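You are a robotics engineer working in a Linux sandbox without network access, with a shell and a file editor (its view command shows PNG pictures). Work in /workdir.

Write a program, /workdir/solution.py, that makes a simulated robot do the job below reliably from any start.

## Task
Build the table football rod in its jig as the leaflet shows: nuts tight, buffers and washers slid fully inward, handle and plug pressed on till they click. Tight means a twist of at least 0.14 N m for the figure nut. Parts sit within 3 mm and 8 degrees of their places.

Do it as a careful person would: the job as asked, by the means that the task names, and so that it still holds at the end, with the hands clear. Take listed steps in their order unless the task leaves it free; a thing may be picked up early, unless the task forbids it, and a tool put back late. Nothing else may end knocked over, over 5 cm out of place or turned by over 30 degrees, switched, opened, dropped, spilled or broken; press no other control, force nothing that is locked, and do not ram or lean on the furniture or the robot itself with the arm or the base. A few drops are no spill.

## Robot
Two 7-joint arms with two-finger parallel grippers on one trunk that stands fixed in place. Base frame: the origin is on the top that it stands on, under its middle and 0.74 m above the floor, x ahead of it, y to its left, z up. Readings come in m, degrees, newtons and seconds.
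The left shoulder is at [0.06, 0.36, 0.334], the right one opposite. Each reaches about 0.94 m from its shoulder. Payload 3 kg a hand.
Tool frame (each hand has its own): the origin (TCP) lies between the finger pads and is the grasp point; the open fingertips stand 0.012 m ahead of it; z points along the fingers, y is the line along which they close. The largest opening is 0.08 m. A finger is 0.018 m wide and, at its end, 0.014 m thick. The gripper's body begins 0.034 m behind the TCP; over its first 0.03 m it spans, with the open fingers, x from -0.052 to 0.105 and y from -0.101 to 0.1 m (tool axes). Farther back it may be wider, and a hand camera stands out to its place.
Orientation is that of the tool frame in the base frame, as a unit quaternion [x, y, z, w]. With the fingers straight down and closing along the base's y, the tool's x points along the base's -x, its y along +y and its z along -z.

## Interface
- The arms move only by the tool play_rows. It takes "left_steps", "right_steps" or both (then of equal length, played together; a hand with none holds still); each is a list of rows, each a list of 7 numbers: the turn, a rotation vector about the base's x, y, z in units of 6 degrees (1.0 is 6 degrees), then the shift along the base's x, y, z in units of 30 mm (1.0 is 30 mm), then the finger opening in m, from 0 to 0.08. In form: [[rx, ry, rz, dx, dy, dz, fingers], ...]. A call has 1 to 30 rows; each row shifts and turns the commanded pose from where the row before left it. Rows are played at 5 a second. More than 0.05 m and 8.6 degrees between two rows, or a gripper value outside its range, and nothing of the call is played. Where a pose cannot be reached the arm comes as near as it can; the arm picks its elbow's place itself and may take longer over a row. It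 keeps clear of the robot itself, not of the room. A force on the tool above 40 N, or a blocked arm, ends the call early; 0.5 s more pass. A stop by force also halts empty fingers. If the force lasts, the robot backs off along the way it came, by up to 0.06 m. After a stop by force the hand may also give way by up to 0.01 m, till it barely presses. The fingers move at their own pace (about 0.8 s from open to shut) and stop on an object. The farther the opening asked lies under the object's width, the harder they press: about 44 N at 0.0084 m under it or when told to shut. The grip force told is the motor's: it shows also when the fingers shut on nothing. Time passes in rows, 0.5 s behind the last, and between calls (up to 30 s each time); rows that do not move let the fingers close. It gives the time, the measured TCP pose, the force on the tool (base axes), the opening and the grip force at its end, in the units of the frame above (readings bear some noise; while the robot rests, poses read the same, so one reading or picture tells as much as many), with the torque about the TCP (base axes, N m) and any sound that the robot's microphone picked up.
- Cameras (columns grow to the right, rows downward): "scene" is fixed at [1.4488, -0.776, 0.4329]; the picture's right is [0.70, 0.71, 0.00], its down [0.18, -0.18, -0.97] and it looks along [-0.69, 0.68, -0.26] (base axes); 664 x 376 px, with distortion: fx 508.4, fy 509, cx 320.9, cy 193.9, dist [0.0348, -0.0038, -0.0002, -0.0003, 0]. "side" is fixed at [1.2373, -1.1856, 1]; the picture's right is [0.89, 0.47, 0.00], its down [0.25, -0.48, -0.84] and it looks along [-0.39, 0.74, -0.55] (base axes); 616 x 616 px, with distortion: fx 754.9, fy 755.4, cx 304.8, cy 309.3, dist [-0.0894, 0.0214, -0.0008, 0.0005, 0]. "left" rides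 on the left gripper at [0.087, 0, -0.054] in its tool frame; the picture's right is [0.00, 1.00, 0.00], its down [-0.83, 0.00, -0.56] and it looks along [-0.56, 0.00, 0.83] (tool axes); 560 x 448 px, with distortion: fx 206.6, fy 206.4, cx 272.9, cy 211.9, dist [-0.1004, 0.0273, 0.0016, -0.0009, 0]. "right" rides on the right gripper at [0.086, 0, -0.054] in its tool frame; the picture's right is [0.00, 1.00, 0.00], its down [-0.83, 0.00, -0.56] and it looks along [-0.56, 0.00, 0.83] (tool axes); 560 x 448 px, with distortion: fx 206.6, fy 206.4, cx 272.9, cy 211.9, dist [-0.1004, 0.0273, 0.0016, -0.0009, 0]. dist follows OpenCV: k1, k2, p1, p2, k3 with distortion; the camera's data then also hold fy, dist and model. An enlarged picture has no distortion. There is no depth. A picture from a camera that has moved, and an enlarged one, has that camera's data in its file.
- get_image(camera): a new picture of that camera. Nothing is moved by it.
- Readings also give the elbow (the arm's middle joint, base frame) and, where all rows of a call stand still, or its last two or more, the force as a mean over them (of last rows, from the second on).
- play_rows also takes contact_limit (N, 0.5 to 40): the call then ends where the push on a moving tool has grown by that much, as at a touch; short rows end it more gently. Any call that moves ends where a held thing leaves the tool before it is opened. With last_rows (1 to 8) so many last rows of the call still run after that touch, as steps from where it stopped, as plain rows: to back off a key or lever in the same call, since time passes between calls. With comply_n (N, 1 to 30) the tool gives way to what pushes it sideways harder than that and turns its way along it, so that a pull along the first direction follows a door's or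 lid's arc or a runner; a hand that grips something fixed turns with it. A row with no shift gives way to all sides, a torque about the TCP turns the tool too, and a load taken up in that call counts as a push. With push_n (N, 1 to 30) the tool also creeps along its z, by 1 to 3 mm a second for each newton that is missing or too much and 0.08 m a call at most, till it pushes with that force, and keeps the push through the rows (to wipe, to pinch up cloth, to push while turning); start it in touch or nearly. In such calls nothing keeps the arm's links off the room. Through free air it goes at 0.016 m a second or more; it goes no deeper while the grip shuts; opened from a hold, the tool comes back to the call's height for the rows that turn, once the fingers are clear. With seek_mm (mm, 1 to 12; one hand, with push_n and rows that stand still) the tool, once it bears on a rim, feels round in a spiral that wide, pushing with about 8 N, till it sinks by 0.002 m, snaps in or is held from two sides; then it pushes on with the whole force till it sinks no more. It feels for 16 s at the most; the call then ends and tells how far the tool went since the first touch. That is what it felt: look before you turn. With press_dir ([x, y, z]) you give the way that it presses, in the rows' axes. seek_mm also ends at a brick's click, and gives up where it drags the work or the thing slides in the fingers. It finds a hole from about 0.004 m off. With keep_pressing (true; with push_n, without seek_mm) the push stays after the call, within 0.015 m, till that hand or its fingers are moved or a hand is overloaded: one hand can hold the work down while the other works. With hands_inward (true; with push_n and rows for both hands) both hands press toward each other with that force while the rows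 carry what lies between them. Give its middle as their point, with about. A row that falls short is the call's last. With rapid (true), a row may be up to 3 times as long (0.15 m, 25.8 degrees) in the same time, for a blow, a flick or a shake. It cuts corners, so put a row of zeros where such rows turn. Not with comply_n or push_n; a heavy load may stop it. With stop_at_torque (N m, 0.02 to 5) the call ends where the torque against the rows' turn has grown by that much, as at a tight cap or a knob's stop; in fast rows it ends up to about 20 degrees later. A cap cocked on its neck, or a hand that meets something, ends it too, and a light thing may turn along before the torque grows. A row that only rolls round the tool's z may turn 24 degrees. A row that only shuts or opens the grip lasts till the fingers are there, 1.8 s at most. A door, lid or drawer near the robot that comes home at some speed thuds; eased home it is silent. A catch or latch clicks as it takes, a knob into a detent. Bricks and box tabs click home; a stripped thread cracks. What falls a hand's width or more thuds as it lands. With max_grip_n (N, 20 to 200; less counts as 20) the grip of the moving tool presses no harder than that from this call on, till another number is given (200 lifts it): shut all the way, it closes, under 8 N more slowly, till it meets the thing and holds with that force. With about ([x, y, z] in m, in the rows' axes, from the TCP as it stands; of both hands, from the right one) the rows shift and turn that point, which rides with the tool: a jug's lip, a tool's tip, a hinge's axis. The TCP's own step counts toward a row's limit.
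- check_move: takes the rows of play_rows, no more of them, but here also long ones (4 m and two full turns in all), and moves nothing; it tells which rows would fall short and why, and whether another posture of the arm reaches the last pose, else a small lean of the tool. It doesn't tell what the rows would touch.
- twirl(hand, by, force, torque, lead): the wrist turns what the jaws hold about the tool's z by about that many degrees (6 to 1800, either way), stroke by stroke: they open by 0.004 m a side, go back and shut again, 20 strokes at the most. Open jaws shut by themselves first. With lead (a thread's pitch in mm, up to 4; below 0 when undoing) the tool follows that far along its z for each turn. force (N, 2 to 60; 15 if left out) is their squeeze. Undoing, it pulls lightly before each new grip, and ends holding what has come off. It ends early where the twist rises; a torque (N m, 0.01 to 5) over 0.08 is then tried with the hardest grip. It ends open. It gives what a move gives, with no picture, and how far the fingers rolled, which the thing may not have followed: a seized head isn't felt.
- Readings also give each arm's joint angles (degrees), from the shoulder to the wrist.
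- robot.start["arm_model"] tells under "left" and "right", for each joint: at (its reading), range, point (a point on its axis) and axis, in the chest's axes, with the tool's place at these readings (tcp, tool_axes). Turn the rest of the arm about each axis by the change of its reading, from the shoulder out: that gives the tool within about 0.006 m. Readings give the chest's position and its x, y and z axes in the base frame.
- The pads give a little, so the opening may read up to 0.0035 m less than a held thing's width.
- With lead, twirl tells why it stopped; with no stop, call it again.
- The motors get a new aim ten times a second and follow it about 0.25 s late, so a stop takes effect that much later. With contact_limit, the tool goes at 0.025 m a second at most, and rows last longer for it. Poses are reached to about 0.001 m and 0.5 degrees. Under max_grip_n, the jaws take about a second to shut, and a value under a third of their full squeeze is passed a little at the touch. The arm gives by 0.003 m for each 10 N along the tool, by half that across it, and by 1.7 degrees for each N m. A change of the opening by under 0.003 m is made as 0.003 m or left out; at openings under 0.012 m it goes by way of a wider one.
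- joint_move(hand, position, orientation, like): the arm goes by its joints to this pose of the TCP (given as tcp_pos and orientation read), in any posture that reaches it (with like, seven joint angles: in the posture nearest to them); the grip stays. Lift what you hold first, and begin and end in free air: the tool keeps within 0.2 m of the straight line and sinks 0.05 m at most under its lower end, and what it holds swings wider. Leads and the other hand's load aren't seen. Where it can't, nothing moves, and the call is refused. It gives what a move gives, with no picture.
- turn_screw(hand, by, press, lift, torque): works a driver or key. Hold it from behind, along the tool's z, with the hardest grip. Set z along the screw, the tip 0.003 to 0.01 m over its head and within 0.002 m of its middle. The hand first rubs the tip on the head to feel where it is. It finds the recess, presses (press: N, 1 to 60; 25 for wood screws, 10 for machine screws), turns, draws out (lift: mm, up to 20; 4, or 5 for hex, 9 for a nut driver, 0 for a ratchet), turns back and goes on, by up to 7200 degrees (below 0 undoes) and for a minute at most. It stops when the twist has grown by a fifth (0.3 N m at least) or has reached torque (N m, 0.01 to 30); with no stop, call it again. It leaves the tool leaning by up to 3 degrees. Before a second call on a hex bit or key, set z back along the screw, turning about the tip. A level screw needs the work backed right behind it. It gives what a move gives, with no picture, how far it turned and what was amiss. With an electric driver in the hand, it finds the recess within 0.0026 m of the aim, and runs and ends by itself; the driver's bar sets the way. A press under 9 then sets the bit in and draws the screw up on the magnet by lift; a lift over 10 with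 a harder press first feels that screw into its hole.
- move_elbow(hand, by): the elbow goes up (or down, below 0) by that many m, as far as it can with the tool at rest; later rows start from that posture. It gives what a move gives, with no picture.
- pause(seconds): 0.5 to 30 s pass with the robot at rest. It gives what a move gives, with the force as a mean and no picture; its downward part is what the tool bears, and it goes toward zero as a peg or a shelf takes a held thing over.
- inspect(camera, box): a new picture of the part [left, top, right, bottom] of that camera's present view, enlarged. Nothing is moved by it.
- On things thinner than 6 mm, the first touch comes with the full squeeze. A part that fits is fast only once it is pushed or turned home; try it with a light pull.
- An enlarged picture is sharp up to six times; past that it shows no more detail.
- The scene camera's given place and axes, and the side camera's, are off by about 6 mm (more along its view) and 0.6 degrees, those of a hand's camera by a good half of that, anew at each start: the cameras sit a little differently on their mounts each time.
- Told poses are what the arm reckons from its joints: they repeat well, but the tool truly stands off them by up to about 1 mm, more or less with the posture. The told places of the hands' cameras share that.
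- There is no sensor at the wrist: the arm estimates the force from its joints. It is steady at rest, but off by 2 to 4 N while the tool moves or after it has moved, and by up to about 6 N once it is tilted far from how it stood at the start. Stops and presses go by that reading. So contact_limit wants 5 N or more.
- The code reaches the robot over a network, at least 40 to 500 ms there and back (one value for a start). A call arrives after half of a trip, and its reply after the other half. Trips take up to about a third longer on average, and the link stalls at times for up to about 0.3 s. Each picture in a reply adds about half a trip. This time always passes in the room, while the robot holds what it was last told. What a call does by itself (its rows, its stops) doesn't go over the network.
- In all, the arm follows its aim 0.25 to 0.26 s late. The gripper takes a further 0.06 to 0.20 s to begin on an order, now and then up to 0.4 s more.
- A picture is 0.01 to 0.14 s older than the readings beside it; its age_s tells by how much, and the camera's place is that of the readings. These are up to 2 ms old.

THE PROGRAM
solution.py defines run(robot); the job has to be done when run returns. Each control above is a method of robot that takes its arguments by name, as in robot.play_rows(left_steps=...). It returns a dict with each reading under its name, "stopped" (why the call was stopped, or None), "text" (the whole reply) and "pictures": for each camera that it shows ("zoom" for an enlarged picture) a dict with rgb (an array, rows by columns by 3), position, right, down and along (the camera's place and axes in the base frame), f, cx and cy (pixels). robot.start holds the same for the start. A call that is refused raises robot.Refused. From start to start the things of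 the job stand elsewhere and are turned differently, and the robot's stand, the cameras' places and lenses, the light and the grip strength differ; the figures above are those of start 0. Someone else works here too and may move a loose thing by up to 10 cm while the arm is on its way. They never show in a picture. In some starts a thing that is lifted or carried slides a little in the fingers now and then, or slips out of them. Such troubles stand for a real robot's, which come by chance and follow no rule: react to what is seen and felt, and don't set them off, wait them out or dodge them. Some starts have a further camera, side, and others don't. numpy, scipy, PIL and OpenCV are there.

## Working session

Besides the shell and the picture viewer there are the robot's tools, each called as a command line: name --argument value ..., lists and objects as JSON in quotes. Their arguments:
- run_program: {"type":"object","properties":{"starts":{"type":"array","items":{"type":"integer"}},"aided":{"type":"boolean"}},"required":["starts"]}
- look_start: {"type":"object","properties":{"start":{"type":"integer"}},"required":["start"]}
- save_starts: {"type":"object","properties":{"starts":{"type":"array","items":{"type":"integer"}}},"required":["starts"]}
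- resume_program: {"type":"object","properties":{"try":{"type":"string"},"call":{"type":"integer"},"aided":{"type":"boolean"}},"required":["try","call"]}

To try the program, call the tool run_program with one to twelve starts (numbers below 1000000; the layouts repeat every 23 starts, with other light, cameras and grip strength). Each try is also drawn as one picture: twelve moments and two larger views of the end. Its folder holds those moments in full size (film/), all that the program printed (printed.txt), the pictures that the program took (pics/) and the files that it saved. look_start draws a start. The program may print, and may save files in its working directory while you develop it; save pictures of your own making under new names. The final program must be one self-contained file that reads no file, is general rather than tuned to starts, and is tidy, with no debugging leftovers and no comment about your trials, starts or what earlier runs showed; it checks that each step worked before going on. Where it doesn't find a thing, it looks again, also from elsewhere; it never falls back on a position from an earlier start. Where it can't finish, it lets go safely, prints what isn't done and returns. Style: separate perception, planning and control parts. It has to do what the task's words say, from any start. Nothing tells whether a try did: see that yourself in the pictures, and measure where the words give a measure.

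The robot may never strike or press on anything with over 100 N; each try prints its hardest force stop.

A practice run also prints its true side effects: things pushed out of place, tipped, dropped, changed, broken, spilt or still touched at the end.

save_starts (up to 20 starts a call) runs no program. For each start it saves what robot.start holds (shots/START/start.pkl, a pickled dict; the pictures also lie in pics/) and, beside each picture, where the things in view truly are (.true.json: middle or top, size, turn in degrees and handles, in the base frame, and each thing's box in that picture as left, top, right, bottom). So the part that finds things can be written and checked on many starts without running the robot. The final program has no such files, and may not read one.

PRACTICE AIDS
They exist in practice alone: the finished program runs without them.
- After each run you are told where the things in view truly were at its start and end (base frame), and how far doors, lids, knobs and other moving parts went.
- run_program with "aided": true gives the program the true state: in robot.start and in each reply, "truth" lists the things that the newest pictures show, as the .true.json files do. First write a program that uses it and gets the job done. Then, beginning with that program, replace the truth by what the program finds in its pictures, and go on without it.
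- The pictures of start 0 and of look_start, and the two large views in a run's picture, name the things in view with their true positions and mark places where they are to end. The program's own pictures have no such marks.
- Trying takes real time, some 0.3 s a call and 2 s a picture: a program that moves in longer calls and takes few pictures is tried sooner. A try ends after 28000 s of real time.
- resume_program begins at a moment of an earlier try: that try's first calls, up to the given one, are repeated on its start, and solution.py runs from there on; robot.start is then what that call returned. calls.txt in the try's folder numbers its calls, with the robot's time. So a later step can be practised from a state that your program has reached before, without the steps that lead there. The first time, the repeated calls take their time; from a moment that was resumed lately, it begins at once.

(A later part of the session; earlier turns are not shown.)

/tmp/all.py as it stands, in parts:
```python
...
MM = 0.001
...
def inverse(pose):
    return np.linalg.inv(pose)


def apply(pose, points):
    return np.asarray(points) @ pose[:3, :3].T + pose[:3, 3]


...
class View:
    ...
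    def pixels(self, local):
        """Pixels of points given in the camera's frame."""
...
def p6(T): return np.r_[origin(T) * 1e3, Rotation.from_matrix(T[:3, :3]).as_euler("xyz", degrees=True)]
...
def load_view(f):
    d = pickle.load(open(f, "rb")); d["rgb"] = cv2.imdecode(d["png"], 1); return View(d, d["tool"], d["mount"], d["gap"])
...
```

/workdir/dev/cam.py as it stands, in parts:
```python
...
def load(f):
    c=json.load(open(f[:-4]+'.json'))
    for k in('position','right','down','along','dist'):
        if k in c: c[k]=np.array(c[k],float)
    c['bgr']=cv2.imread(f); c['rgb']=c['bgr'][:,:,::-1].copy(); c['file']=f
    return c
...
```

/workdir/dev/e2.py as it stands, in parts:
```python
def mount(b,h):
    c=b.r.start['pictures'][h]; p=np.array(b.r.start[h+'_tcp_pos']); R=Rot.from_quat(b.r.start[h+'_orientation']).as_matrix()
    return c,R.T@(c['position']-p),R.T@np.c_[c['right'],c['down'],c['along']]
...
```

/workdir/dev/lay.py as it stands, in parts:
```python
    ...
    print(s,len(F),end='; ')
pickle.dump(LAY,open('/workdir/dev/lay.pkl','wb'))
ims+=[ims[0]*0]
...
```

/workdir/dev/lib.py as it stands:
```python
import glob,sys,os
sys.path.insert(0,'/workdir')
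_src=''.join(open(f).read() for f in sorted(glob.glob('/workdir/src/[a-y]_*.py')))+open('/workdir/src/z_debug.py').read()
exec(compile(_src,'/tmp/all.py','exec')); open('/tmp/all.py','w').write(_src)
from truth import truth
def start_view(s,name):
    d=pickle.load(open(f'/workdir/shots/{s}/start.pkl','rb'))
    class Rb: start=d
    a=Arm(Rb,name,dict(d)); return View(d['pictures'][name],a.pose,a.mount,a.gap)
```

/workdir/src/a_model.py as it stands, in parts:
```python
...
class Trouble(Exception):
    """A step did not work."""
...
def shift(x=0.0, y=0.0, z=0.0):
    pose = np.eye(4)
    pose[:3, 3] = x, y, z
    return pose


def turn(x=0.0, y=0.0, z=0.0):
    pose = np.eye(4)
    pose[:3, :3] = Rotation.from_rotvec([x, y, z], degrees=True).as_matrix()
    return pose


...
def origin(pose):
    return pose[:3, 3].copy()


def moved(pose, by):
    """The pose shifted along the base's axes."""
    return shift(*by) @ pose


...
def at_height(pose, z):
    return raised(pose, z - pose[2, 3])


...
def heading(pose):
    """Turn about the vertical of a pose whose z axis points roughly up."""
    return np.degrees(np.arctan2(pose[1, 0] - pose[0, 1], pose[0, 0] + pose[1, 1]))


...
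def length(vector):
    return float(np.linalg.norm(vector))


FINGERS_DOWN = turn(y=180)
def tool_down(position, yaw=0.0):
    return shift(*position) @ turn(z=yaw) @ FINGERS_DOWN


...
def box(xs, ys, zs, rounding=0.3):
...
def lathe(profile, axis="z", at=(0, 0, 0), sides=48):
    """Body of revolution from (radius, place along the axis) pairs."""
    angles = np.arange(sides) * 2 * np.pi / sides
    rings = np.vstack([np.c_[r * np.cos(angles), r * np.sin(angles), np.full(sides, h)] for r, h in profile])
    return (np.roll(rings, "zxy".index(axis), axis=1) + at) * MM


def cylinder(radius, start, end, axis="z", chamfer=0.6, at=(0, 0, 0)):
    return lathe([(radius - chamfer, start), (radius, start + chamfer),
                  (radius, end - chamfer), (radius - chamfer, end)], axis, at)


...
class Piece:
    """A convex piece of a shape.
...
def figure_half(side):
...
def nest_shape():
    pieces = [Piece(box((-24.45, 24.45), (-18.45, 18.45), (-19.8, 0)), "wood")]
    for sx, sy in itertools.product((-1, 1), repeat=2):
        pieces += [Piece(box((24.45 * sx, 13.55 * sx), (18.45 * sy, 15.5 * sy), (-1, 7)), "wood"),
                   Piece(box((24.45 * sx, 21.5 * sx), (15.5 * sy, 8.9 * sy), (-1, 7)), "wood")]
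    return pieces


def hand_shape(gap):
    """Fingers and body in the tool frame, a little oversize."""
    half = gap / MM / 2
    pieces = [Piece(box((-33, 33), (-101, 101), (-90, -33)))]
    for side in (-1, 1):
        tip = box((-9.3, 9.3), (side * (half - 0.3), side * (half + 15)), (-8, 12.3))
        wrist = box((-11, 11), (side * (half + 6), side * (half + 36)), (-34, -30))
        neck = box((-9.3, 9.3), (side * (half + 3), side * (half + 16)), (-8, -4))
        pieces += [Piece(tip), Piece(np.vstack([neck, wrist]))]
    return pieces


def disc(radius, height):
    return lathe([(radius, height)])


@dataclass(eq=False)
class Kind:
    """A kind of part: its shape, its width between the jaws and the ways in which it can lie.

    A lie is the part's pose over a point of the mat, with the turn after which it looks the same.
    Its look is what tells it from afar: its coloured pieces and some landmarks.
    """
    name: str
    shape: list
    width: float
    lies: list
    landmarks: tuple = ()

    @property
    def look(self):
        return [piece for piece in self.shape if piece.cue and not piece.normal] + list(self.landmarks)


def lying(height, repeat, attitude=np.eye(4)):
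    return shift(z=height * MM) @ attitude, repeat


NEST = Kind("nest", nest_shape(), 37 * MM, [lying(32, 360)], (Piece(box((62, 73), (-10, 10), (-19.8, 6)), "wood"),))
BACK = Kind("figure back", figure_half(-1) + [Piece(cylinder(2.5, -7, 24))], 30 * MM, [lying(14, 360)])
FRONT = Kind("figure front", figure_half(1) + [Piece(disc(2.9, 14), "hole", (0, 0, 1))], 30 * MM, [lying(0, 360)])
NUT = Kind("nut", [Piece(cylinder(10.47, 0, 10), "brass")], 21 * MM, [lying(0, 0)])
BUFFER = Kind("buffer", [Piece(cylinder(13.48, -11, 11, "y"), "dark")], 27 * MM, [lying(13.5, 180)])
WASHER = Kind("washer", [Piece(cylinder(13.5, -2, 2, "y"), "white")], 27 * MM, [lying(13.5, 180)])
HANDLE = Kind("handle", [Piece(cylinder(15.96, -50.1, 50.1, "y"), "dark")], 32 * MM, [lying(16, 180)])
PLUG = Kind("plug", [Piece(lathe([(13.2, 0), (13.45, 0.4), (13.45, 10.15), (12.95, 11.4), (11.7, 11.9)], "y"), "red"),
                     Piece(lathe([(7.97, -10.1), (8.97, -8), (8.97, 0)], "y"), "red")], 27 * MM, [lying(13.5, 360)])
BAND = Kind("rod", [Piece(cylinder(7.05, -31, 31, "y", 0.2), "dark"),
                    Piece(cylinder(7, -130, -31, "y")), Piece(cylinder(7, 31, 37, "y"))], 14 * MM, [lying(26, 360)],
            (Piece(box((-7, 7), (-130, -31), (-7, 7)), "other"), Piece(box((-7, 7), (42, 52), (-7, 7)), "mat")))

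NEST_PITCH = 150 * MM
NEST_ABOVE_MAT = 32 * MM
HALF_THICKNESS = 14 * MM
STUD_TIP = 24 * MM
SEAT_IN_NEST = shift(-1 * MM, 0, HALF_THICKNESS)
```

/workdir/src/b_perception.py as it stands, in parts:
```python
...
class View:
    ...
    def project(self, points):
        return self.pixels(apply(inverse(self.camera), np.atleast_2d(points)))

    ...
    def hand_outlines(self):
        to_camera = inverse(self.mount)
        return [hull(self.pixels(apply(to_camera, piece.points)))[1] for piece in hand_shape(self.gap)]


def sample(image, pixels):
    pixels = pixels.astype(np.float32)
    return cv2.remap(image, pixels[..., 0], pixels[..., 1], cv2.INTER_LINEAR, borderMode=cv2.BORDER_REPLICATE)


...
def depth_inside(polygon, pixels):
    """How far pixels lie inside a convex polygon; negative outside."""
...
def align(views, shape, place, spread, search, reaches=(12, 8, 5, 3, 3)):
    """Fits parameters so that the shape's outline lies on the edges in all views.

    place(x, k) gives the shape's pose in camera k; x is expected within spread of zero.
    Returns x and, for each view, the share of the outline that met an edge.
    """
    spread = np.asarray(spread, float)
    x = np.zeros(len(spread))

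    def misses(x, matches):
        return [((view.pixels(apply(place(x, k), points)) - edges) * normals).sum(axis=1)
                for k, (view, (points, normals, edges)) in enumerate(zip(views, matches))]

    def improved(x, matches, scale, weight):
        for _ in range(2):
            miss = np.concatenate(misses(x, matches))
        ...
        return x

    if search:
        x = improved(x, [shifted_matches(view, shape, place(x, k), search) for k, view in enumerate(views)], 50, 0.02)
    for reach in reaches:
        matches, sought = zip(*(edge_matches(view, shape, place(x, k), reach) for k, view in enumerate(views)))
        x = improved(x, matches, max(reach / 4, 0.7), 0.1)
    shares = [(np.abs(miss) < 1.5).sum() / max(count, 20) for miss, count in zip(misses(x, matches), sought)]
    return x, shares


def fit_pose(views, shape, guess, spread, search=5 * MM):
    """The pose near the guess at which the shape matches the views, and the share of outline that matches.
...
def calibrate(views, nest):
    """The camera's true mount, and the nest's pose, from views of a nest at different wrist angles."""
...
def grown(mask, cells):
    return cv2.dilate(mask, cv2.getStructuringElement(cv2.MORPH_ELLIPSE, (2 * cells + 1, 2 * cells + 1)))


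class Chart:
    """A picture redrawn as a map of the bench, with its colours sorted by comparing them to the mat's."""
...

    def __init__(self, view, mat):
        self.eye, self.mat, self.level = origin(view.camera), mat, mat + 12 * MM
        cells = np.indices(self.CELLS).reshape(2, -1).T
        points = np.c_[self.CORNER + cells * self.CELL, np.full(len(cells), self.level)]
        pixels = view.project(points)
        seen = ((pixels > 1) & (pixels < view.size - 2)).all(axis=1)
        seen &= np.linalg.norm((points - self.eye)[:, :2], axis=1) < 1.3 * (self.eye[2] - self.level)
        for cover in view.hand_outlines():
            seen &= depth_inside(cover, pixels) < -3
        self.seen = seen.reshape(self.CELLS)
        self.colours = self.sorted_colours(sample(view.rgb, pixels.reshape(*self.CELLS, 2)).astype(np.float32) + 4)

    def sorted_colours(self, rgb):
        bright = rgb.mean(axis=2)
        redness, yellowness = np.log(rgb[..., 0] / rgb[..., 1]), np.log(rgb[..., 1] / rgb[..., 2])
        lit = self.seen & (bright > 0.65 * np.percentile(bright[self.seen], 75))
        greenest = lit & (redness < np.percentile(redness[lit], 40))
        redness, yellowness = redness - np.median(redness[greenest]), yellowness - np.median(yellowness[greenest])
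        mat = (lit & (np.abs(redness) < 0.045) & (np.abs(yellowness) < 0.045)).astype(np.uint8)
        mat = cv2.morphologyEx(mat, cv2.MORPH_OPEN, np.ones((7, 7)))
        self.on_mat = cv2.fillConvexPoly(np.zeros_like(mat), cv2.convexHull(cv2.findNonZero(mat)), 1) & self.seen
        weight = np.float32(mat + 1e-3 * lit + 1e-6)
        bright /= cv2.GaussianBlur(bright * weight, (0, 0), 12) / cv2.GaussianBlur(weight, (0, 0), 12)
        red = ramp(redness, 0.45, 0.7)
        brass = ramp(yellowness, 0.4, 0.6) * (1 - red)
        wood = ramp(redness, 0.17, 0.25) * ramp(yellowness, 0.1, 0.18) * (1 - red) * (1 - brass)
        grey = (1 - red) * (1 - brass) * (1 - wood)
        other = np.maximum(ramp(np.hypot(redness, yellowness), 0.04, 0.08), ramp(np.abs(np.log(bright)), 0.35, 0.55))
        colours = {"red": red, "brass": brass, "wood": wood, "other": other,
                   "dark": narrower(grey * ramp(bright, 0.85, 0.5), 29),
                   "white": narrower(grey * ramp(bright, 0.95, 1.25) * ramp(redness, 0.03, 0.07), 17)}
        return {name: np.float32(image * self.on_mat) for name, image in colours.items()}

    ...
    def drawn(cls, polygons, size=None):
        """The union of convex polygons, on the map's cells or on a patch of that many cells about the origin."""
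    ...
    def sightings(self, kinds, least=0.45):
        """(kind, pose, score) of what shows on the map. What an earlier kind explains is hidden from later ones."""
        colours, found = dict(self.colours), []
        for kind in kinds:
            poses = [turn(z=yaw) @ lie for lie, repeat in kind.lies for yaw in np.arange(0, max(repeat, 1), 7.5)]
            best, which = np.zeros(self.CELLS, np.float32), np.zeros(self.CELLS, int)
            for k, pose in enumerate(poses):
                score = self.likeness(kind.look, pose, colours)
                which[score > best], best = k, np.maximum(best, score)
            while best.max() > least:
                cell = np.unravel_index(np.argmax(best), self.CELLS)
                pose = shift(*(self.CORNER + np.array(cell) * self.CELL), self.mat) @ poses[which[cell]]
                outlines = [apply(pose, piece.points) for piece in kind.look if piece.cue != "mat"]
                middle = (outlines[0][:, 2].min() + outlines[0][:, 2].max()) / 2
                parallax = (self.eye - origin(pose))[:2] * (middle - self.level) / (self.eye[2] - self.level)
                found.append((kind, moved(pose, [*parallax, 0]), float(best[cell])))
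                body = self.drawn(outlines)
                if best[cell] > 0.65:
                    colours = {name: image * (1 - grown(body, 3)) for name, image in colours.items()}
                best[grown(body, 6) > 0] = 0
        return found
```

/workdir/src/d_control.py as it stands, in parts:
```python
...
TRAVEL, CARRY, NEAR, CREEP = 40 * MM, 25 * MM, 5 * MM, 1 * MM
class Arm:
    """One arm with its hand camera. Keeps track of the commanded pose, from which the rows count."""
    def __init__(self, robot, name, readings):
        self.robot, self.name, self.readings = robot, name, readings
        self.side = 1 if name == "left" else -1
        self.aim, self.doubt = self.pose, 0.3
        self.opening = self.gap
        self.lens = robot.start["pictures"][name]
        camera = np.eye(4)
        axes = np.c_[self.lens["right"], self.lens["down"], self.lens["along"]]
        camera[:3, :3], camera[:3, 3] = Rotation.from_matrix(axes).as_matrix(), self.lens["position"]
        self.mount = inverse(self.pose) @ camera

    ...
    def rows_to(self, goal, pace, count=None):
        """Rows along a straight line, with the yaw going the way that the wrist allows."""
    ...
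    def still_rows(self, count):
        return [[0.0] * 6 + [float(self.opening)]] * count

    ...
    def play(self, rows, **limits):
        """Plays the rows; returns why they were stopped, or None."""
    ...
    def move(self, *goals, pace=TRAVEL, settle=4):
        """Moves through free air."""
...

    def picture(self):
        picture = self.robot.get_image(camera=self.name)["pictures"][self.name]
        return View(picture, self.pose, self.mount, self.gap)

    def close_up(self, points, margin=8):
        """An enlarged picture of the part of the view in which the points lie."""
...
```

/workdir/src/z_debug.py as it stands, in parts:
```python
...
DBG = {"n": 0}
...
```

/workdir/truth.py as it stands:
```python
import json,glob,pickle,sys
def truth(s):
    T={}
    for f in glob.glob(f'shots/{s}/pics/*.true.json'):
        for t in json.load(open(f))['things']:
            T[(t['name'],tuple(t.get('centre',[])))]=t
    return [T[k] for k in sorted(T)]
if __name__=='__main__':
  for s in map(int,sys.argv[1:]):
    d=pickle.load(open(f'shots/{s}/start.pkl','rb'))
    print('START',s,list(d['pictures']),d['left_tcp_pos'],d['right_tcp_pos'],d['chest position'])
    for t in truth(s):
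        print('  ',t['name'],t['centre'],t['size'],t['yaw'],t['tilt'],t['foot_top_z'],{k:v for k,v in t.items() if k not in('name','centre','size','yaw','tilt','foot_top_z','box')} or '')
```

View /workdir/m.png

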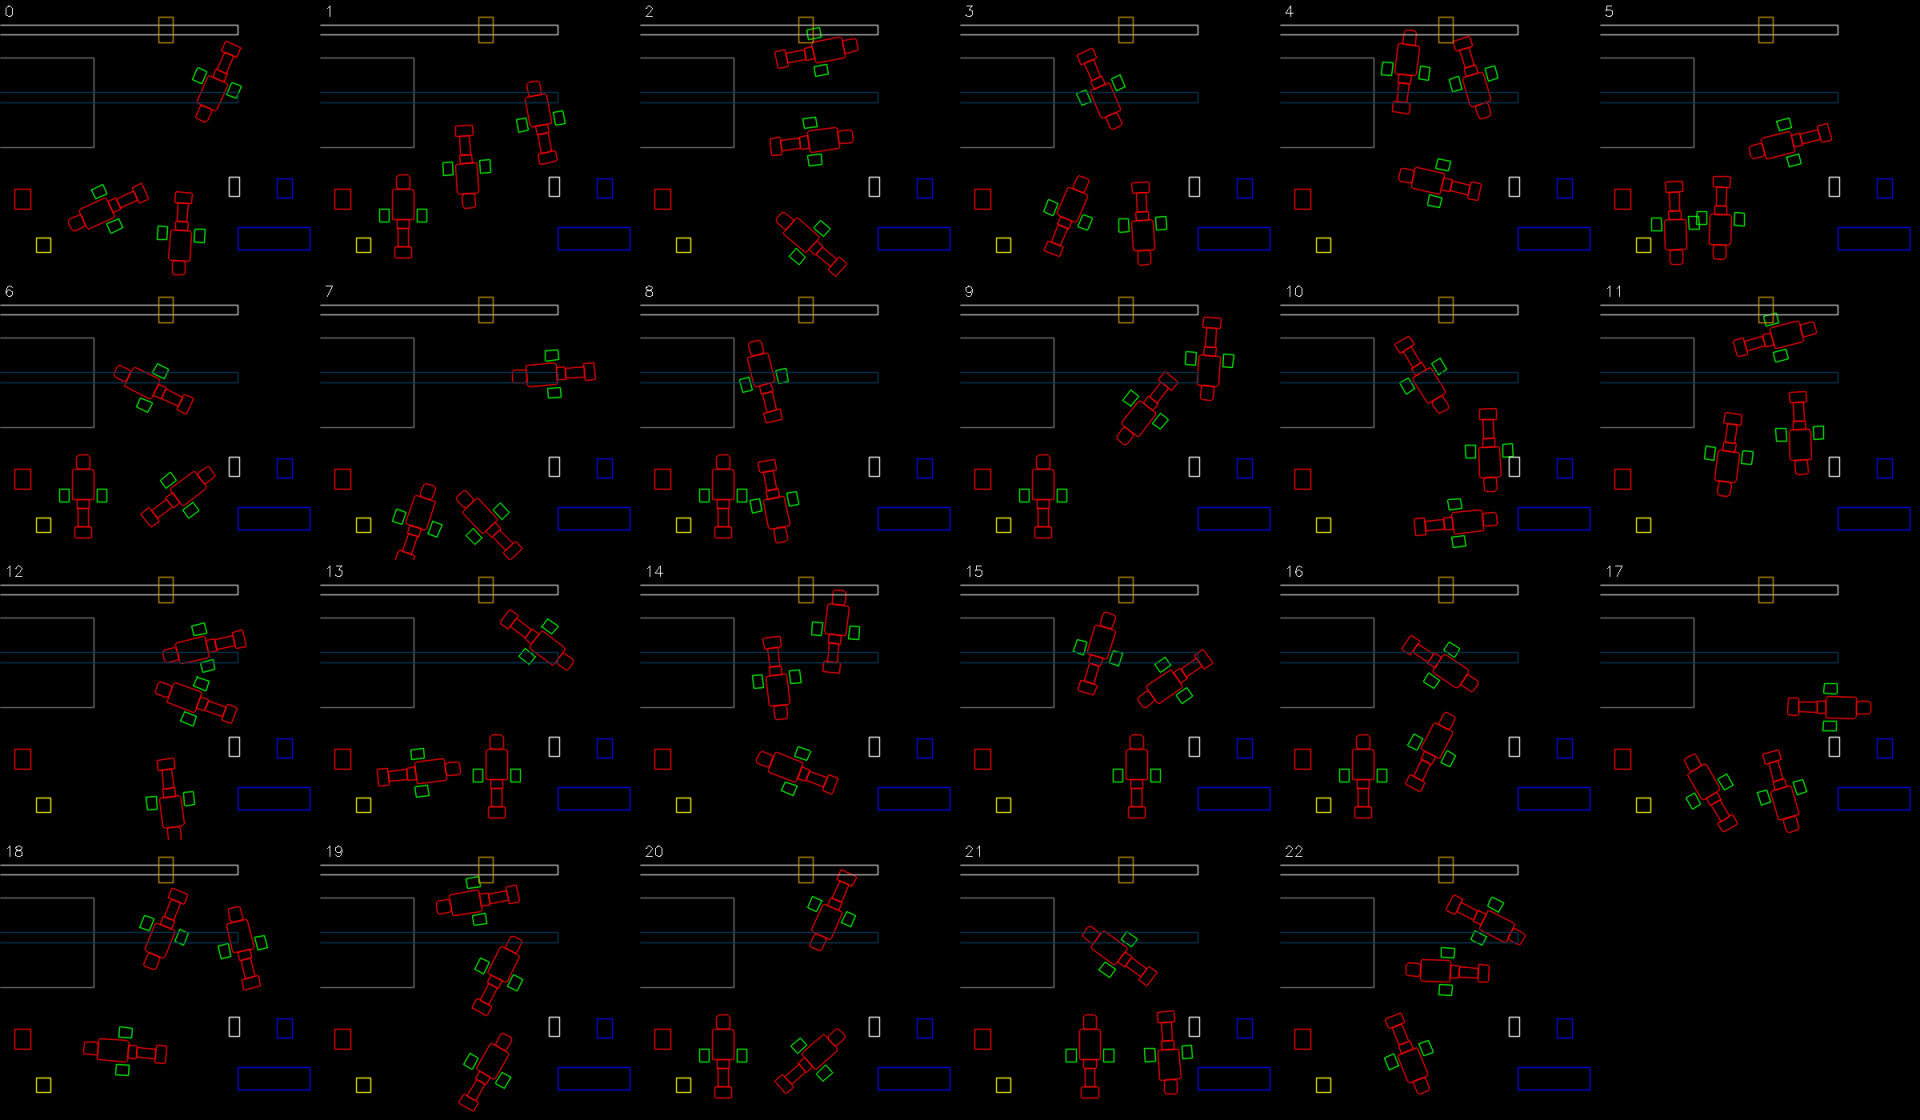

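```bash
cd /workdir; grep cal runs/013_start0/printed.txt | cut -c1-120; cat > dev/h2.py <<'E'
from lib import *
v=load_view('/workdir/runs/013_start0/v027_left_full.pkl')
ims=[]
for x in(9,-9):
    k=10; Y,Z=np.meshgrid(np.arange(25,100,1/k),np.arange(20,-45,-1/k))
    P=np.c_[Y.ravel()*0+x,Y.ravel(),Z.ravel()]*MM
    q=v.pixels(apply(inverse(v.mount),P)).reshape(*Y.shape,2).astype(np.float32)
    im=cv2.remap(v.rgb[:,:,::-1].copy(),q[...,0],q[...,1],cv2.INTER_CUBIC)
    for y in range(30,100,10): cv2.line(im,((y-25)*k,0),((y-25)*k,2000),(0,255,0),1); cv2.putText(im,str(y-40),((y-25)*k,12),0,.5,(0,255,255))
    for z in range(-40,20,10): cv2.line(im,(0,(20-z)*k),(2000,(20-z)*k),(0,255,0),1); cv2.putText(im,str(z),(0,(20-z)*k),0,.5,(0,255,255))
    ims.append(im)
cv2.imwrite('/workdir/m.png',np.hstack(ims))
LAY=pickle.load(open('/workdir/dev/lay.pkl','rb'))
for s in(2,11,19,4,14,20): print(s,[p6(T)[[0,1,5]].round() for T in LAY[s] if T[0,3]<.44])
E
python3 dev/h2.py
```

```text
cal [ 88.72   3.1  -53.52 -34.33  -0.06  90.17] [ 455.67 -154.69   40.9     0.01    0.01    0.06] 0.9516129032258065 0.8
cal [ 87.03   0.76 -49.33 -34.24   0.02  90.37] [456.04 145.33  40.98   0.     0.04  -0.01] 0.9509803921568627 0.7413253
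2 [array([389., 312., -79.])]
11 [array([395., 310., -75.])]
19 [array([407., 251., 100.])]
4 [array([402., 226.,  -7.])]
14 [array([402., 323.,  -6.])]
20 [array([434., 309., 156.])]
```

View /workdir/m.png

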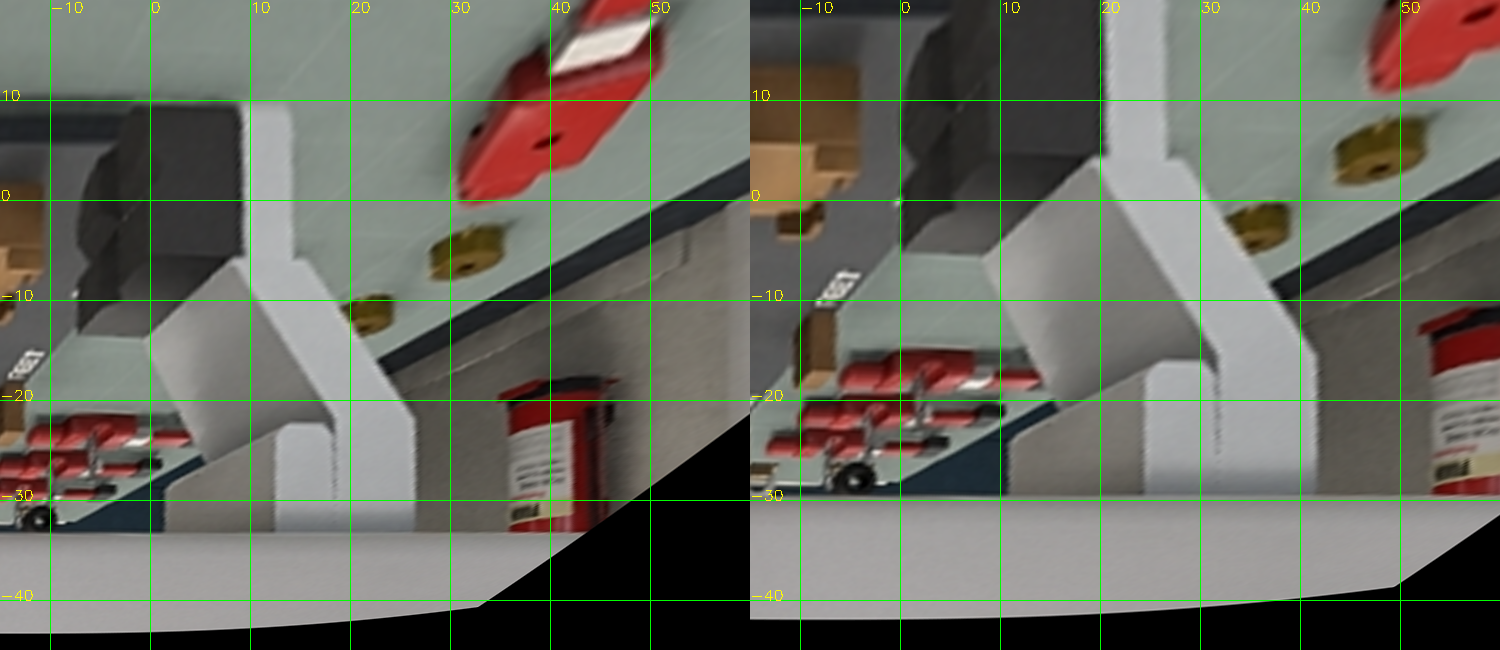

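```bash
cd /workdir; python3 - <<'E'
s=open('src/a_model.py').read()
old=s[s.index('def hand_shape'):s.index('def disc')]
new='''def hand_shape(gap):
    """Fingers and palm in the tool frame, a little oversize."""
    half = gap / MM / 2
    pieces = [Piece(box((-30, 30), (-101, 101), (-90, -35), 3))]
    for side in (-1, 1):
        tip = box((-9.3, 9.3), (side * (half - 0.3), side * (half + 14.5)), (-6, 12), 1.5)
        neck = box((-9.3, 9.3), (side * (half + 8), side * (half + 16)), (-8, -5))
        wrist = box((-10.5, 10.5), (side * (half + 12), side * (half + 27)), (-34, -21))
        pieces += [Piece(tip), Piece(np.vstack([neck, wrist]))]
    return pieces


def grid(xs, ys, step):
    axes = [np.linspace(low, high, int(np.ceil((high - low) / step)) + 1) for low, high in (xs, ys)]
    return np.stack(np.meshgrid(*axes), axis=-1).reshape(-1, 2)


def hand_underside(gap):
    """Points on those faces of fingers, palm and camera that look along the tool's z."""
    finger = grid((-10, 10), (0, 27), 2)
    depth = np.where(finger[:, 1] < 15.5, 12, np.interp(finger[:, 1], (15.5, 27), (-6, -22)))
    finger = np.c_[finger[:, 0], gap / MM / 2 + finger[:, 1], depth]
    body = np.vstack([grid((-33, 33), (-102, 102), 4), grid((-54, 107), (-30, 30), 4)])
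    return np.vstack([finger, finger * (1, -1, 1), np.c_[body, np.full(len(body), -33)]]) * MM


'''
s=s.replace(old,new)
old=s[s.index('@dataclass(eq=False)\nclass Kind'):]
new='''@dataclass(eq=False)
class Kind:
    """A kind of part.

    A lie is a pose in which it can rest over a point of the mat, with the turn after which it
    looks the same again. The look is the coloured pieces by which it is told from afar.
    """
    name: str
    shape: list
    lies: list
    look: list = None

    def __post_init__(self):
        self.look = self.look or [piece for piece in self.shape if piece.cue == self.shape[0].cue]
        self.points = np.vstack([piece.points for piece in self.shape])


@dataclass(eq=False)
class Part:
    kind: Kind
    pose: np.ndarray

    @property
    def outlines(self):
        return [apply(self.pose, piece.points) for piece in self.kind.shape]


def lying(height, repeat, attitude=np.eye(4)):
    return shift(z=height * MM) @ attitude, repeat


FOOT_REST = Piece(box((62, 73), (-10, 10), (-19.8, 7)), "wood")
NEST = Kind("nest", nest_shape(), [lying(32, 360)], nest_shape() + [FOOT_REST])
PLATE = Kind("plate", [Piece(box((-57, 70), (-186, 186), (-32, -19.8)))], [])
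BACK = Kind("figure back", figure_half(-1) + [Piece(cylinder(2.5, -7, 24))], [lying(14, 360)])
FRONT = Kind("figure front", figure_half(1) + [Piece(disc(2.9, 14), "hole", (0, 0, 1))], [lying(0, 360)])
NUT = Kind("nut", [Piece(cylinder(10.47, 0, 10), "brass")], [lying(0, 0)])
BUFFER = Kind("buffer", [Piece(cylinder(13.48, -11, 11, "y"), "dark")], [lying(13.5, 180)])
WASHER = Kind("washer", [Piece(cylinder(13.5, -2, 2, "y"), "white")], [lying(13.5, 180)])
HANDLE = Kind("handle", [Piece(cylinder(15.96, -50.1, 50.1, "y"), "dark")], [lying(16, 180)])
PLUG = Kind("plug", [Piece(lathe([(13.2, 0), (13.45, 0.4), (13.45, 10.15), (12.95, 11.4), (11.7, 11.9)], "y"), "red"),
                     Piece(lathe([(7.97, -10.1), (8.97, -8), (8.97, 0)], "y"), "red")], [lying(13.5, 360)])
GREY_BAND = Piece(cylinder(7.05, -31, 31, "y", 0.2), "dark")
ROD = Kind("rod", [GREY_BAND, Piece(cylinder(7, -593, -31, "y")), Piece(cylinder(7, 31, 37, "y"))], [lying(26, 360)],
           [GREY_BAND, Piece(box((-7, 7), (-130, -31), (-7, 7)), "other"), Piece(box((-7, 7), (42, 52), (-7, 7)), "mat")])

NEST_PITCH = 150 * MM
NEST_ABOVE_MAT = 32 * MM
HALF_THICKNESS = 14 * MM
STUD_TIP = 24 * MM
SEAT_IN_NEST = shift(-1 * MM, 0, HALF_THICKNESS)
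BAND_FROM_MIDDLE_HOLE = shift(y=348 * MM)
FINGERTIP = 12 * MM
'''
s=s.replace(old,new)
open('src/a_model.py','w').write(s)

s=open('src/b_perception.py').read()
old=s[s.index('    def __init__(self, view, mat):'):s.index('    def sorted_colours')]
new='''    def __init__(self, view, mat, covers=(), plate=None):
        """covers are outlines of known things, which are left out; on the plate dark and white tell nothing."""
        self.eye, self.mat, self.level = origin(view.camera), mat, mat + 12 * MM
        cells = np.indices(self.CELLS).reshape(2, -1).T
        points = np.c_[self.CORNER + cells * self.CELL, np.full(len(cells), self.level)]
        pixels = view.project(points)
        seen = ((pixels > 1) & (pixels < view.size - 2)).all(axis=1)
        seen &= np.linalg.norm((points - self.eye)[:, :2], axis=1) < 1.3 * (self.eye[2] - self.level)
        for cover in view.hand_outlines():
            seen[seen] = depth_inside(cover, pixels[seen]) < -3
        self.seen = seen.reshape(self.CELLS)
        self.colours = self.sorted_colours(sample(view.rgb, pixels.reshape(*self.CELLS, 2)).astype(np.float32) + 4)
        covered = grown(self.drawn([self.shadow(points) for points in covers]), 2)
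        self.colours = {name: image * (1 - covered) for name, image in self.colours.items()}
        if plate is not None:
            for name in ("dark", "white", "other"):
                self.colours[name] *= 1 - grown(self.drawn([self.shadow(plate)]), 3)

    def shadow(self, points):
        """Where the points appear on the map."""
        return self.eye + (points - self.eye) * (self.eye[2] - self.level) / (self.eye[2] - points[:, 2:])

'''
s=s.replace(old,new)
s=s.replace("self.on_mat = cv2.fillConvexPoly(np.zeros_like(mat), cv2.convexHull(cv2.findNonZero(mat)), 1) & self.seen","self.on_mat = cv2.fillConvexPoly(np.zeros_like(mat), cv2.convexHull(cv2.findNonZero(mat)), 1)")
s=s.replace("np.float32(image * self.on_mat)","np.float32(image * grown(self.on_mat, 6) * self.seen)")
s=s.replace('''"""(kind, pose, score) of what shows on the map. What an earlier kind explains is hidden from later ones."""''','''"""The parts that seem to show, likeliest first. What an earlier kind explains is hidden from later ones."""''')
s=s.replace("found.append((kind, moved(pose, [*parallax, 0]), float(best[cell])))","found.append(Part(kind, moved(pose, [*parallax, 0])))")
# edge bias in align
s=s.replace('''    Returns x and, for each view, the share of the outline that met an edge.
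    """
    spread = np.asarray(spread, float)
''','''    Edges may all show a little too far out or in, which is fitted along.
    Returns x and, for each view, the share of the outline that met an edge.
    """
    spread = np.r_[spread, 0.3]
''')
s=s.replace("- edges) * normals).sum(axis=1)\n","- edges) * normals).sum(axis=1) + x[-1]\n")
s=s.replace("    return x, shares\n\n\ndef fit_pose","    return x[:-1], shares\n\n\ndef fit_pose")
s+='''

def shows_stud(view, top_face):
    """Whether bright steel stands in the middle of a figure half's upper face, and not a dark hole."""
    green = view.rgb[..., 1].astype(np.float32)
    middle, around = (np.median(sample(green, view.project(apply(top_face, disc(radius, 0)))[None]))
                      for radius in (1.3, 7))
    return middle > around + 10
'''
open('src/b_perception.py','w').write(s)
E
cat > src/c_planning.py <<'E'


# ============================================================================
# Planning
# ============================================================================

@dataclass
class Grip:
    """Where the TCP goes in the frame of a part that lies the right way up. The jaws close along its y, or across it."""
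    point: tuple
    width: float
    across: bool = False

    def tools(self, pose):
        """The two tool poses for it, with the camera on either side."""
        spot = apply(pose, np.array(self.point) * MM)
        return [tool_down(spot, heading(pose) + 90 * self.across + flip) for flip in (0, 180)]


GRIPS = {BACK: Grip((1, 0, 0.5), 30 * MM),
         FRONT: Grip((17.5, 0, 13.8), 30 * MM),
         NUT: Grip((0, 0, 13.8), 21 * MM),
         BUFFER: Grip((0, 0, 6), 27 * MM, True),
         WASHER: Grip((0, 0, 6), 27 * MM, True),
         HANDLE: Grip((0, 0, 4), 32 * MM, True),
         PLUG: Grip((0, 10.5, 6), 27 * MM, True)}


class Relief:
    """How high things stand over each cell of the chart."""

    def __init__(self, ground, parts):
        self.heights = ground.copy()
        for points in (points for part in parts for points in part.outlines):
            inside = Chart.drawn([points]) > 0
            self.heights[inside] = np.maximum(self.heights[inside], points[:, 2].max())

    def gaps(self, points):
        cells = np.round((points[:, :2] - Chart.CORNER) / Chart.CELL).astype(int)
        return points[:, 2] - self.heights[tuple(np.clip(cells, 0, np.array(Chart.CELLS) - 1).T)]

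    def lets_hand_in(self, tool, gap):
        return self.gaps(apply(tool, hand_underside(gap))).min() > 0


class Bench:
    """What is known of the bench: the jig, the parts fitted in it, the loose parts and their stands."""

    def __init__(self, jig):
        self.jig = jig
        self.mat = jig[2, 3] - NEST_ABOVE_MAT
        self.plate = Part(PLATE, jig)
        self.nests = [Part(NEST, jig @ shift(y=k * NEST_PITCH)) for k in (-1, 0, 1)]
        self.fitted, self.loose = [], []
        self.on_mat = np.zeros(Chart.CELLS, bool)
        self.wood = np.zeros(Chart.CELLS, bool)

    @property
    def clear_height(self):
        """At this height of the TCP a hand and its load pass over everything."""
        return self.jig[2, 3] + 70 * MM

    def seat(self, k):
        return self.nests[k].pose @ SEAT_IN_NEST

    def all_of(self, kind):
        return [part for part in self.loose if part.kind is kind]

    def relief(self, without=None, coming=()):
        ground = np.where(self.wood, self.mat + 6 * MM, self.mat)
        for rod in self.all_of(ROD):
            ground[self.wood & (grown(Chart.drawn(rod.outlines), 12) > 0)] = rod.pose[2, 3] + 5 * MM
        parts = [self.plate, *self.nests, *self.fitted, *self.loose, *coming]
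        return Relief(ground, [part for part in parts if part is not without])


def viewpoint(mount, target, yaw, angle, distance, lean=(0, 0)):
    """The tool pose from which the camera sees the target at that angle to the fingers."""
    local = origin(mount) + distance * np.array([-np.sin(np.radians(angle)), 0, np.cos(np.radians(angle))])
    return shift(*target) @ turn(z=yaw) @ FINGERS_DOWN @ turn(*lean) @ shift(*-local)


def calibration_poses(arm, nest):
    """Views of a nest that differ enough in yaw and lean to tell the camera's mount."""
    views = [(80, 20, 0, 0.16), (80, 45, -20, 0.2), (0, 15, 0, 0.16), (0, 45, 0, 0.2), (0, 45, 25, 0.16),
             (0, 10, -25, 0.16), (-90, 45, 0, 0.2), (-90, 20, 0, 0.16)]
    return [viewpoint(arm.mount, origin(nest), yaw * arm.side, angle, distance, (0, lean))
            for yaw, angle, lean, distance in views]


def survey_pose(arm, x, y):
    """The camera looks down on the whole depth of the mat from over this spot."""
    return viewpoint(arm.mount, (x, y, 0), 0, 17, 0.34, (0, 17))
E
python3 - <<'E'
s=open('/workdir/src/d_control.py').read()
s=s.replace('''    def picture(self):''','''    def travel(self, goal, height, pace=TRAVEL):
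        """Goes to the goal by way of that height."""
        over = [at_height(pose, height) for pose in (self.aim, goal) if pose[2, 3] < height - 2 * MM]
        self.move(*over, goal, pace=pace)

    def feel(self, goal, pace, limit):
        """Goes toward the goal till the push has grown by the limit; returns why it stopped, or None."""
        return self.play(self.rows_to(goal, pace) + self.still_rows(2), contact_limit=limit)

    def set_fingers(self, opening):
        self.opening = float(np.clip(opening, 0, 0.08))
        self.play(self.still_rows(3))

    def holds(self, width):
        return -4.5 * MM < self.gap - width < 1.5 * MM

    def picture(self):''')
open('/workdir/src/d_control.py','w').write(s)
E
cat > src/e_task.py <<'E'


# ============================================================================
# Task
# ============================================================================

LYING = (6 * MM, 6 * MM, 0.3 * MM, 0.2, 0.2, 5)
FIXED = (1.5 * MM, 1.5 * MM, 0.3 * MM, 0.1, 0.1, 1)
HELD = (2 * MM, 0.3 * MM, 0.7 * MM, 0.7, 2, 0.7)


class Job:
    def __init__(self, robot):
        readings = dict(robot.start)
        self.robot = robot
        self.right, self.left = self.arms = [Arm(robot, name, readings) for name in ("right", "left")]
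        self.bench = None

    # ---- looking ----

    def use(self, arm):
        """Gets the other arm out of this arm's way."""
        other = self.left if arm is self.right else self.right
        rest = tool_down((0.45, 0.52 * other.side, 0.28))
        if length(origin(other.aim) - origin(rest)) > 0.02:
            other.travel(rest, 0.16)
        return arm

    def measure(self, arm, kind, guess, spread, search=5 * MM, least=0.5):
        """The pose of a part that is expected near the guess, from a close-up; None if it is not there."""
        points = apply(guess, np.vstack([piece.points for piece in kind.shape if piece.cue]))
        view = arm.close_up(np.vstack([points + offset for offset in search * np.vstack([np.eye(3), -np.eye(3)])]))
        pose, share = fit_pose([view], kind.shape, guess, spread, search)
        return pose if share >= least else None

    def find_jig(self):
        nests = []
        for arm in self.arms:
            self.use(arm).travel(survey_pose(arm, 0.49, 0.17 * arm.side), 0.16)
            seen = Chart(arm.picture(), 0.01).sightings([NEST], 0.7)
            if not seen:
                raise Trouble("the jig was not found")
            nest = max(seen, key=lambda part: arm.side * part.pose[1, 3]).pose
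            views = []
            for pose in calibration_poses(arm, nest):
                arm.move(pose)
                views.append(arm.close_up(apply(nest, box((-38, 38), (-32, 32), (-22, 14)))))
            arm.mount, nest, share = calibrate(views, nest)
            nests.append(origin(nest))
        across = nests[1] - nests[0]
        self.bench = Bench(shift(*np.mean(nests, axis=0)) @ turn(z=np.degrees(np.arctan2(-across[0], across[1]))))

    def survey(self, arm, x, y):
        """Looks down on a strip of the bench and renews what is known of it."""
        bench = self.bench
        arm.opening = 0.08
        self.use(arm).travel(survey_pose(arm, x, y), bench.clear_height)
        view = arm.picture()
        covers = [points for part in bench.nests + bench.fitted for points in part.outlines]
        chart = Chart(view, bench.mat, covers, bench.plate.outlines[0])
        found = []
        if not any(part.kind is ROD for part in bench.fitted):
            for rod in chart.sightings([ROD], 0.55)[:3]:
                if abs(rod.pose[1, 3] - y) < 0.26:
                    rod.pose = self.measure(arm, ROD, rod.pose, LYING, 8 * MM, 0.7)
                    if rod.pose is not None:
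                        bench.loose = [part for part in bench.loose if part.kind is not ROD] + [rod]
                        break
            covers += [points for rod in bench.all_of(ROD) for points in rod.outlines]
            chart = Chart(view, bench.mat, covers, bench.plate.outlines[0])
        for part in chart.sightings([FRONT, HANDLE, PLUG, NUT, BUFFER, WASHER]):
            if abs(part.pose[1, 3] - y) < 0.26:
                if part.kind is FRONT:
                    close = arm.close_up(apply(part.pose, box((-50, 85), (-27, 27), (0, 38))))
                    if shows_stud(close, fit_pose([close], FRONT.shape[:2], part.pose, LYING)[0] @ shift(z=HALF_THICKNESS)):
                        part = Part(BACK, part.pose @ shift(z=HALF_THICKNESS))
                    part.pose = fit_pose([close], part.kind.shape, part.pose, LYING, 8 * MM)[0]
                found.append(part)
        bench.loose = found + [part for part in bench.loose if part.kind is ROD or (
            abs(part.pose[1, 3] - y) > 0.25 and all(length(origin(part.pose) - origin(new.pose)) > 0.015 for new in found))]
        strip = chart.seen & (np.abs(Chart.CORNER[1] + np.arange(Chart.CELLS[1]) * Chart.CELL - y) < 0.26)
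        fringes = grown(np.uint8(chart.colours["red"] + chart.colours["brass"] > 0.3), 2) > 0
        bench.wood[strip] = ((chart.colours["wood"] > 0.5) & ~fringes)[strip]
        bench.on_mat |= chart.on_mat > 0
E
cat >> src/z_debug.py <<'E'
import base64, zlib
def checkpoint(job, tag):
    b = job.bench; P = lambda L: [(p.kind.name, p.pose) for p in L]
    st = dict(arms=[(a.aim, a.doubt, a.opening, a.mount, {k: v for k, v in a.lens.items() if k != "rgb"}, a.lens["rgb"].shape) for a in job.arms], readings={k: v for k, v in job.left.readings.items() if k not in ("pictures", "truth", "arm_model")},
              jig=b.jig, loose=P(b.loose), fitted=P(b.fitted), on_mat=b.on_mat, wood=b.wood, n=CALLS["n"], dbg=dict(DBG))
    open(f"ck_{tag}.txt", "w").write(base64.b64encode(zlib.compress(pickle.dumps(st))).decode()); print("CHECKPOINT", tag, "call", CALLS["n"], "t", job.left.readings["t"])
CALLS = {"n": 0}
class Counting:
    def __init__(self, robot): self._r = robot; self.start = robot.start; self.Refused = robot.Refused
    def __getattr__(self, k):
        f = getattr(self._r, k)
        def g(*a, **kw):
            CALLS["n"] += 1; r = f(*a, **kw)
            if k not in ("get_image", "inspect"):
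                extra = [l for l in r["text"].split("\n") if l.strip() and not l.startswith(("left_", "right_", "left joints", "right joints", "chest", "t:"))]
                if extra and DBG.get("say", True): print(f"   [{CALLS['n']} {k} t={r.get('t')}]", " | ".join(extra)[:400])
            return r
        return g
def make_job(robot):
    robot = Counting(robot)
    if "STATE" not in globals(): return Job(robot)
    st = pickle.loads(zlib.decompress(base64.b64decode(STATE))); K = {k.name: k for k in globals().values() if isinstance(k, Kind)}
    robot.start = dict(st["readings"], pictures={n: dict(a[4], rgb=np.zeros(a[5], np.uint8)) for n, a in zip(("right", "left"), st["arms"])})
    job = Job(robot)
    for a, s in zip(job.arms, st["arms"]): a.aim, a.doubt, a.opening, a.mount = s[:4]
    job.bench = b = Bench(st["jig"]); b.loose, b.fitted = ([Part(K[n], p) for n, p in st[k]] for k in ("loose", "fitted")); b.on_mat, b.wood = st["on_mat"], st["wood"]
    CALLS["n"] = st["n"]
    return job
def tell(job):
    print("jig", p6(job.bench.jig)); print("; ".join(f"{p.kind.name[-6:]} {p.pose[0,3]*1e3:.1f},{p.pose[1,3]*1e3:.1f},{heading(p.pose):.0f}" for p in job.bench.loose))
E
cat > build.sh <<'E'
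#!/bin/bash
# build.sh [dev-main [checkpoint]]  : with an argument, a development build
cd /workdir
if [ -n "$1" ]; then cat src/[a-y]_*.py src/z_debug.py "$1" > solution.py; else cat src/[a-y]_*.py > solution.py; fi
if [ -n "$2" ]; then echo "STATE='$(cat $2)'" >> solution.py; fi
python3 -c "import ast;ast.parse(open('solution.py').read())"
E
cat > dev/t2.py <<'E'
def run(robot):
    j=make_job(robot); j.find_jig()
    j.survey(j.left,.49,.25); j.survey(j.right,.49,-.19); tell(j)
    checkpoint(j,'survey')
E
./build.sh dev/t2.py
```

```text
(no output)
```

run_program --starts '[2]'

```text
start 2: the program crashed; ended at 0 s after 1 calls; force stops 0; side effects: none; picture: runs/014_start2/film.png
truly, at the start (base frame, m): figure back middle [0.62, -0.225, 0.028], turned 90.0 degrees; figure front middle [0.392, 0.295, 0.016], turned 11.0 degrees; figure back middle [0.62, -0.155, 0.028], turned 90.0 degrees; figure front middle [0.657, 0.286, 0.016], turned 139.0 degrees; figure back middle [0.62, -0.085, 0.028], turned 90.0 degrees; figure front middle [0.516, 0.288, 0.016], turned 8.0 degrees; football rod middle [0.361, 0.065, 0.035], turned 180.0 degrees; rod buffer middle [0.651, -0.315, 0.022], turned 180.0 degrees; rod washer middle [0.578, -0.315, 0.022], turned 0.0 degrees; rod buffer middle [0.581, 0.445, 0.022], turned 180.0 degrees; rod washer middle [0.578, 0.375, 0.022], turned 0.0 degrees; figure nut middle [0.66, 0.01, 0.014], turned 90.0 degrees; figure nut middle [0.66, 0.06, 0.014], turned 90.0 degrees; figure nut middle [0.66, 0.11, 0.014], turned 90.0 degrees; rod handle middle [0.651, 0.43, 0.025], turned 180.0 degrees; handle plug middle [0.596, 0.081, 0.022], turned -124.0 degrees
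truly, at the end (base frame, m): figure back middle [0.62, -0.225, 0.028], turned 90.0 degrees; figure front middle [0.392, 0.295, 0.016], turned 11.0 degrees; figure back middle [0.62, -0.155, 0.028], turned 90.0 degrees; figure front middle [0.657, 0.286, 0.016], turned 139.0 degrees; figure back middle [0.62, -0.085, 0.028], turned 90.0 degrees; figure front middle [0.516, 0.288, 0.016], turned 8.0 degrees; football rod middle [0.361, 0.065, 0.035], turned 180.0 degrees; rod buffer middle [0.651, -0.315, 0.022], turned 180.0 degrees; rod washer middle [0.578, -0.315, 0.022], turned 0.0 degrees; rod buffer middle [0.581, 0.445, 0.022], turned 180.0 degrees; rod washer middle [0.578, 0.375, 0.022], turned 0.0 degrees; figure nut middle [0.66, 0.01, 0.014], turned 90.0 degrees; figure nut middle [0.66, 0.06, 0.014], turned 90.0 degrees; figure nut middle [0.66, 0.11, 0.014], turned 90.0 degrees; rod handle middle [0.651, 0.43, 0.025], turned 180.0 degrees; handle plug middle [0.596, 0.081, 0.022], turned -124.0 degrees
Traceback (most recent call last):
  File "solution.py", line 964, in run
    j=make_job(robot); j.find_jig()
                       ~~~~~~~~~~^^
  File "solution.py", line 843, in find_jig
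    self.use(arm).travel(survey_pose(arm, 0.49, 0.17 * arm.side), 0.16)
    ~~~~~~~~^^^^^
  File "solution.py", line 830, in use
    other.travel(rest, 0.16)
    ~~~~~~~~~~~~^^^^^^^^^^^^
  File "solution.py", line 780, in travel
    self.move(*over, goal, pace=pace)
    ~~~~~~~~~^^^^^^^^^^^^^^^^^^^^^^^^
  File "solution.py", line 767, in move
    stopped = self.play(rows + self.still_rows(settle))
  File "solution.py", line 751, in play
    reply = self.note(self.robot.play_rows(**steps, **limits))
                      ~~~~~~~~~~~~~~~~~~~~^^^^^^^^^^^^^^^^^^^
  File "solution.py", line 945, in g
    CALLS["n"] += 1; r = f(*a, **kw)
                         ~^^^^^^^^^^
Refused: 0.0801 is not a number from 0 to 0.08
```

```bash
cd /workdir; sed -i 's/        self.opening = self.gap$/        self.opening = WIDE_OPEN/; s/^TRAVEL, CARRY, NEAR, CREEP = .*/&\nWIDE_OPEN = 80 * MM/; s/np.clip(opening, 0, 0.08)/np.clip(opening, 0, WIDE_OPEN)/' src/d_control.py; sed -i 's/arm.opening = 0.08/arm.opening = WIDE_OPEN/' src/e_task.py; ./build.sh dev/t2.py; wc -l src/*
```

```text
  243 src/a_model.py
  331 src/b_perception.py
   93 src/c_planning.py
  138 src/d_control.py
   84 src/e_task.py
   74 src/z_debug.py
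  963 total
```

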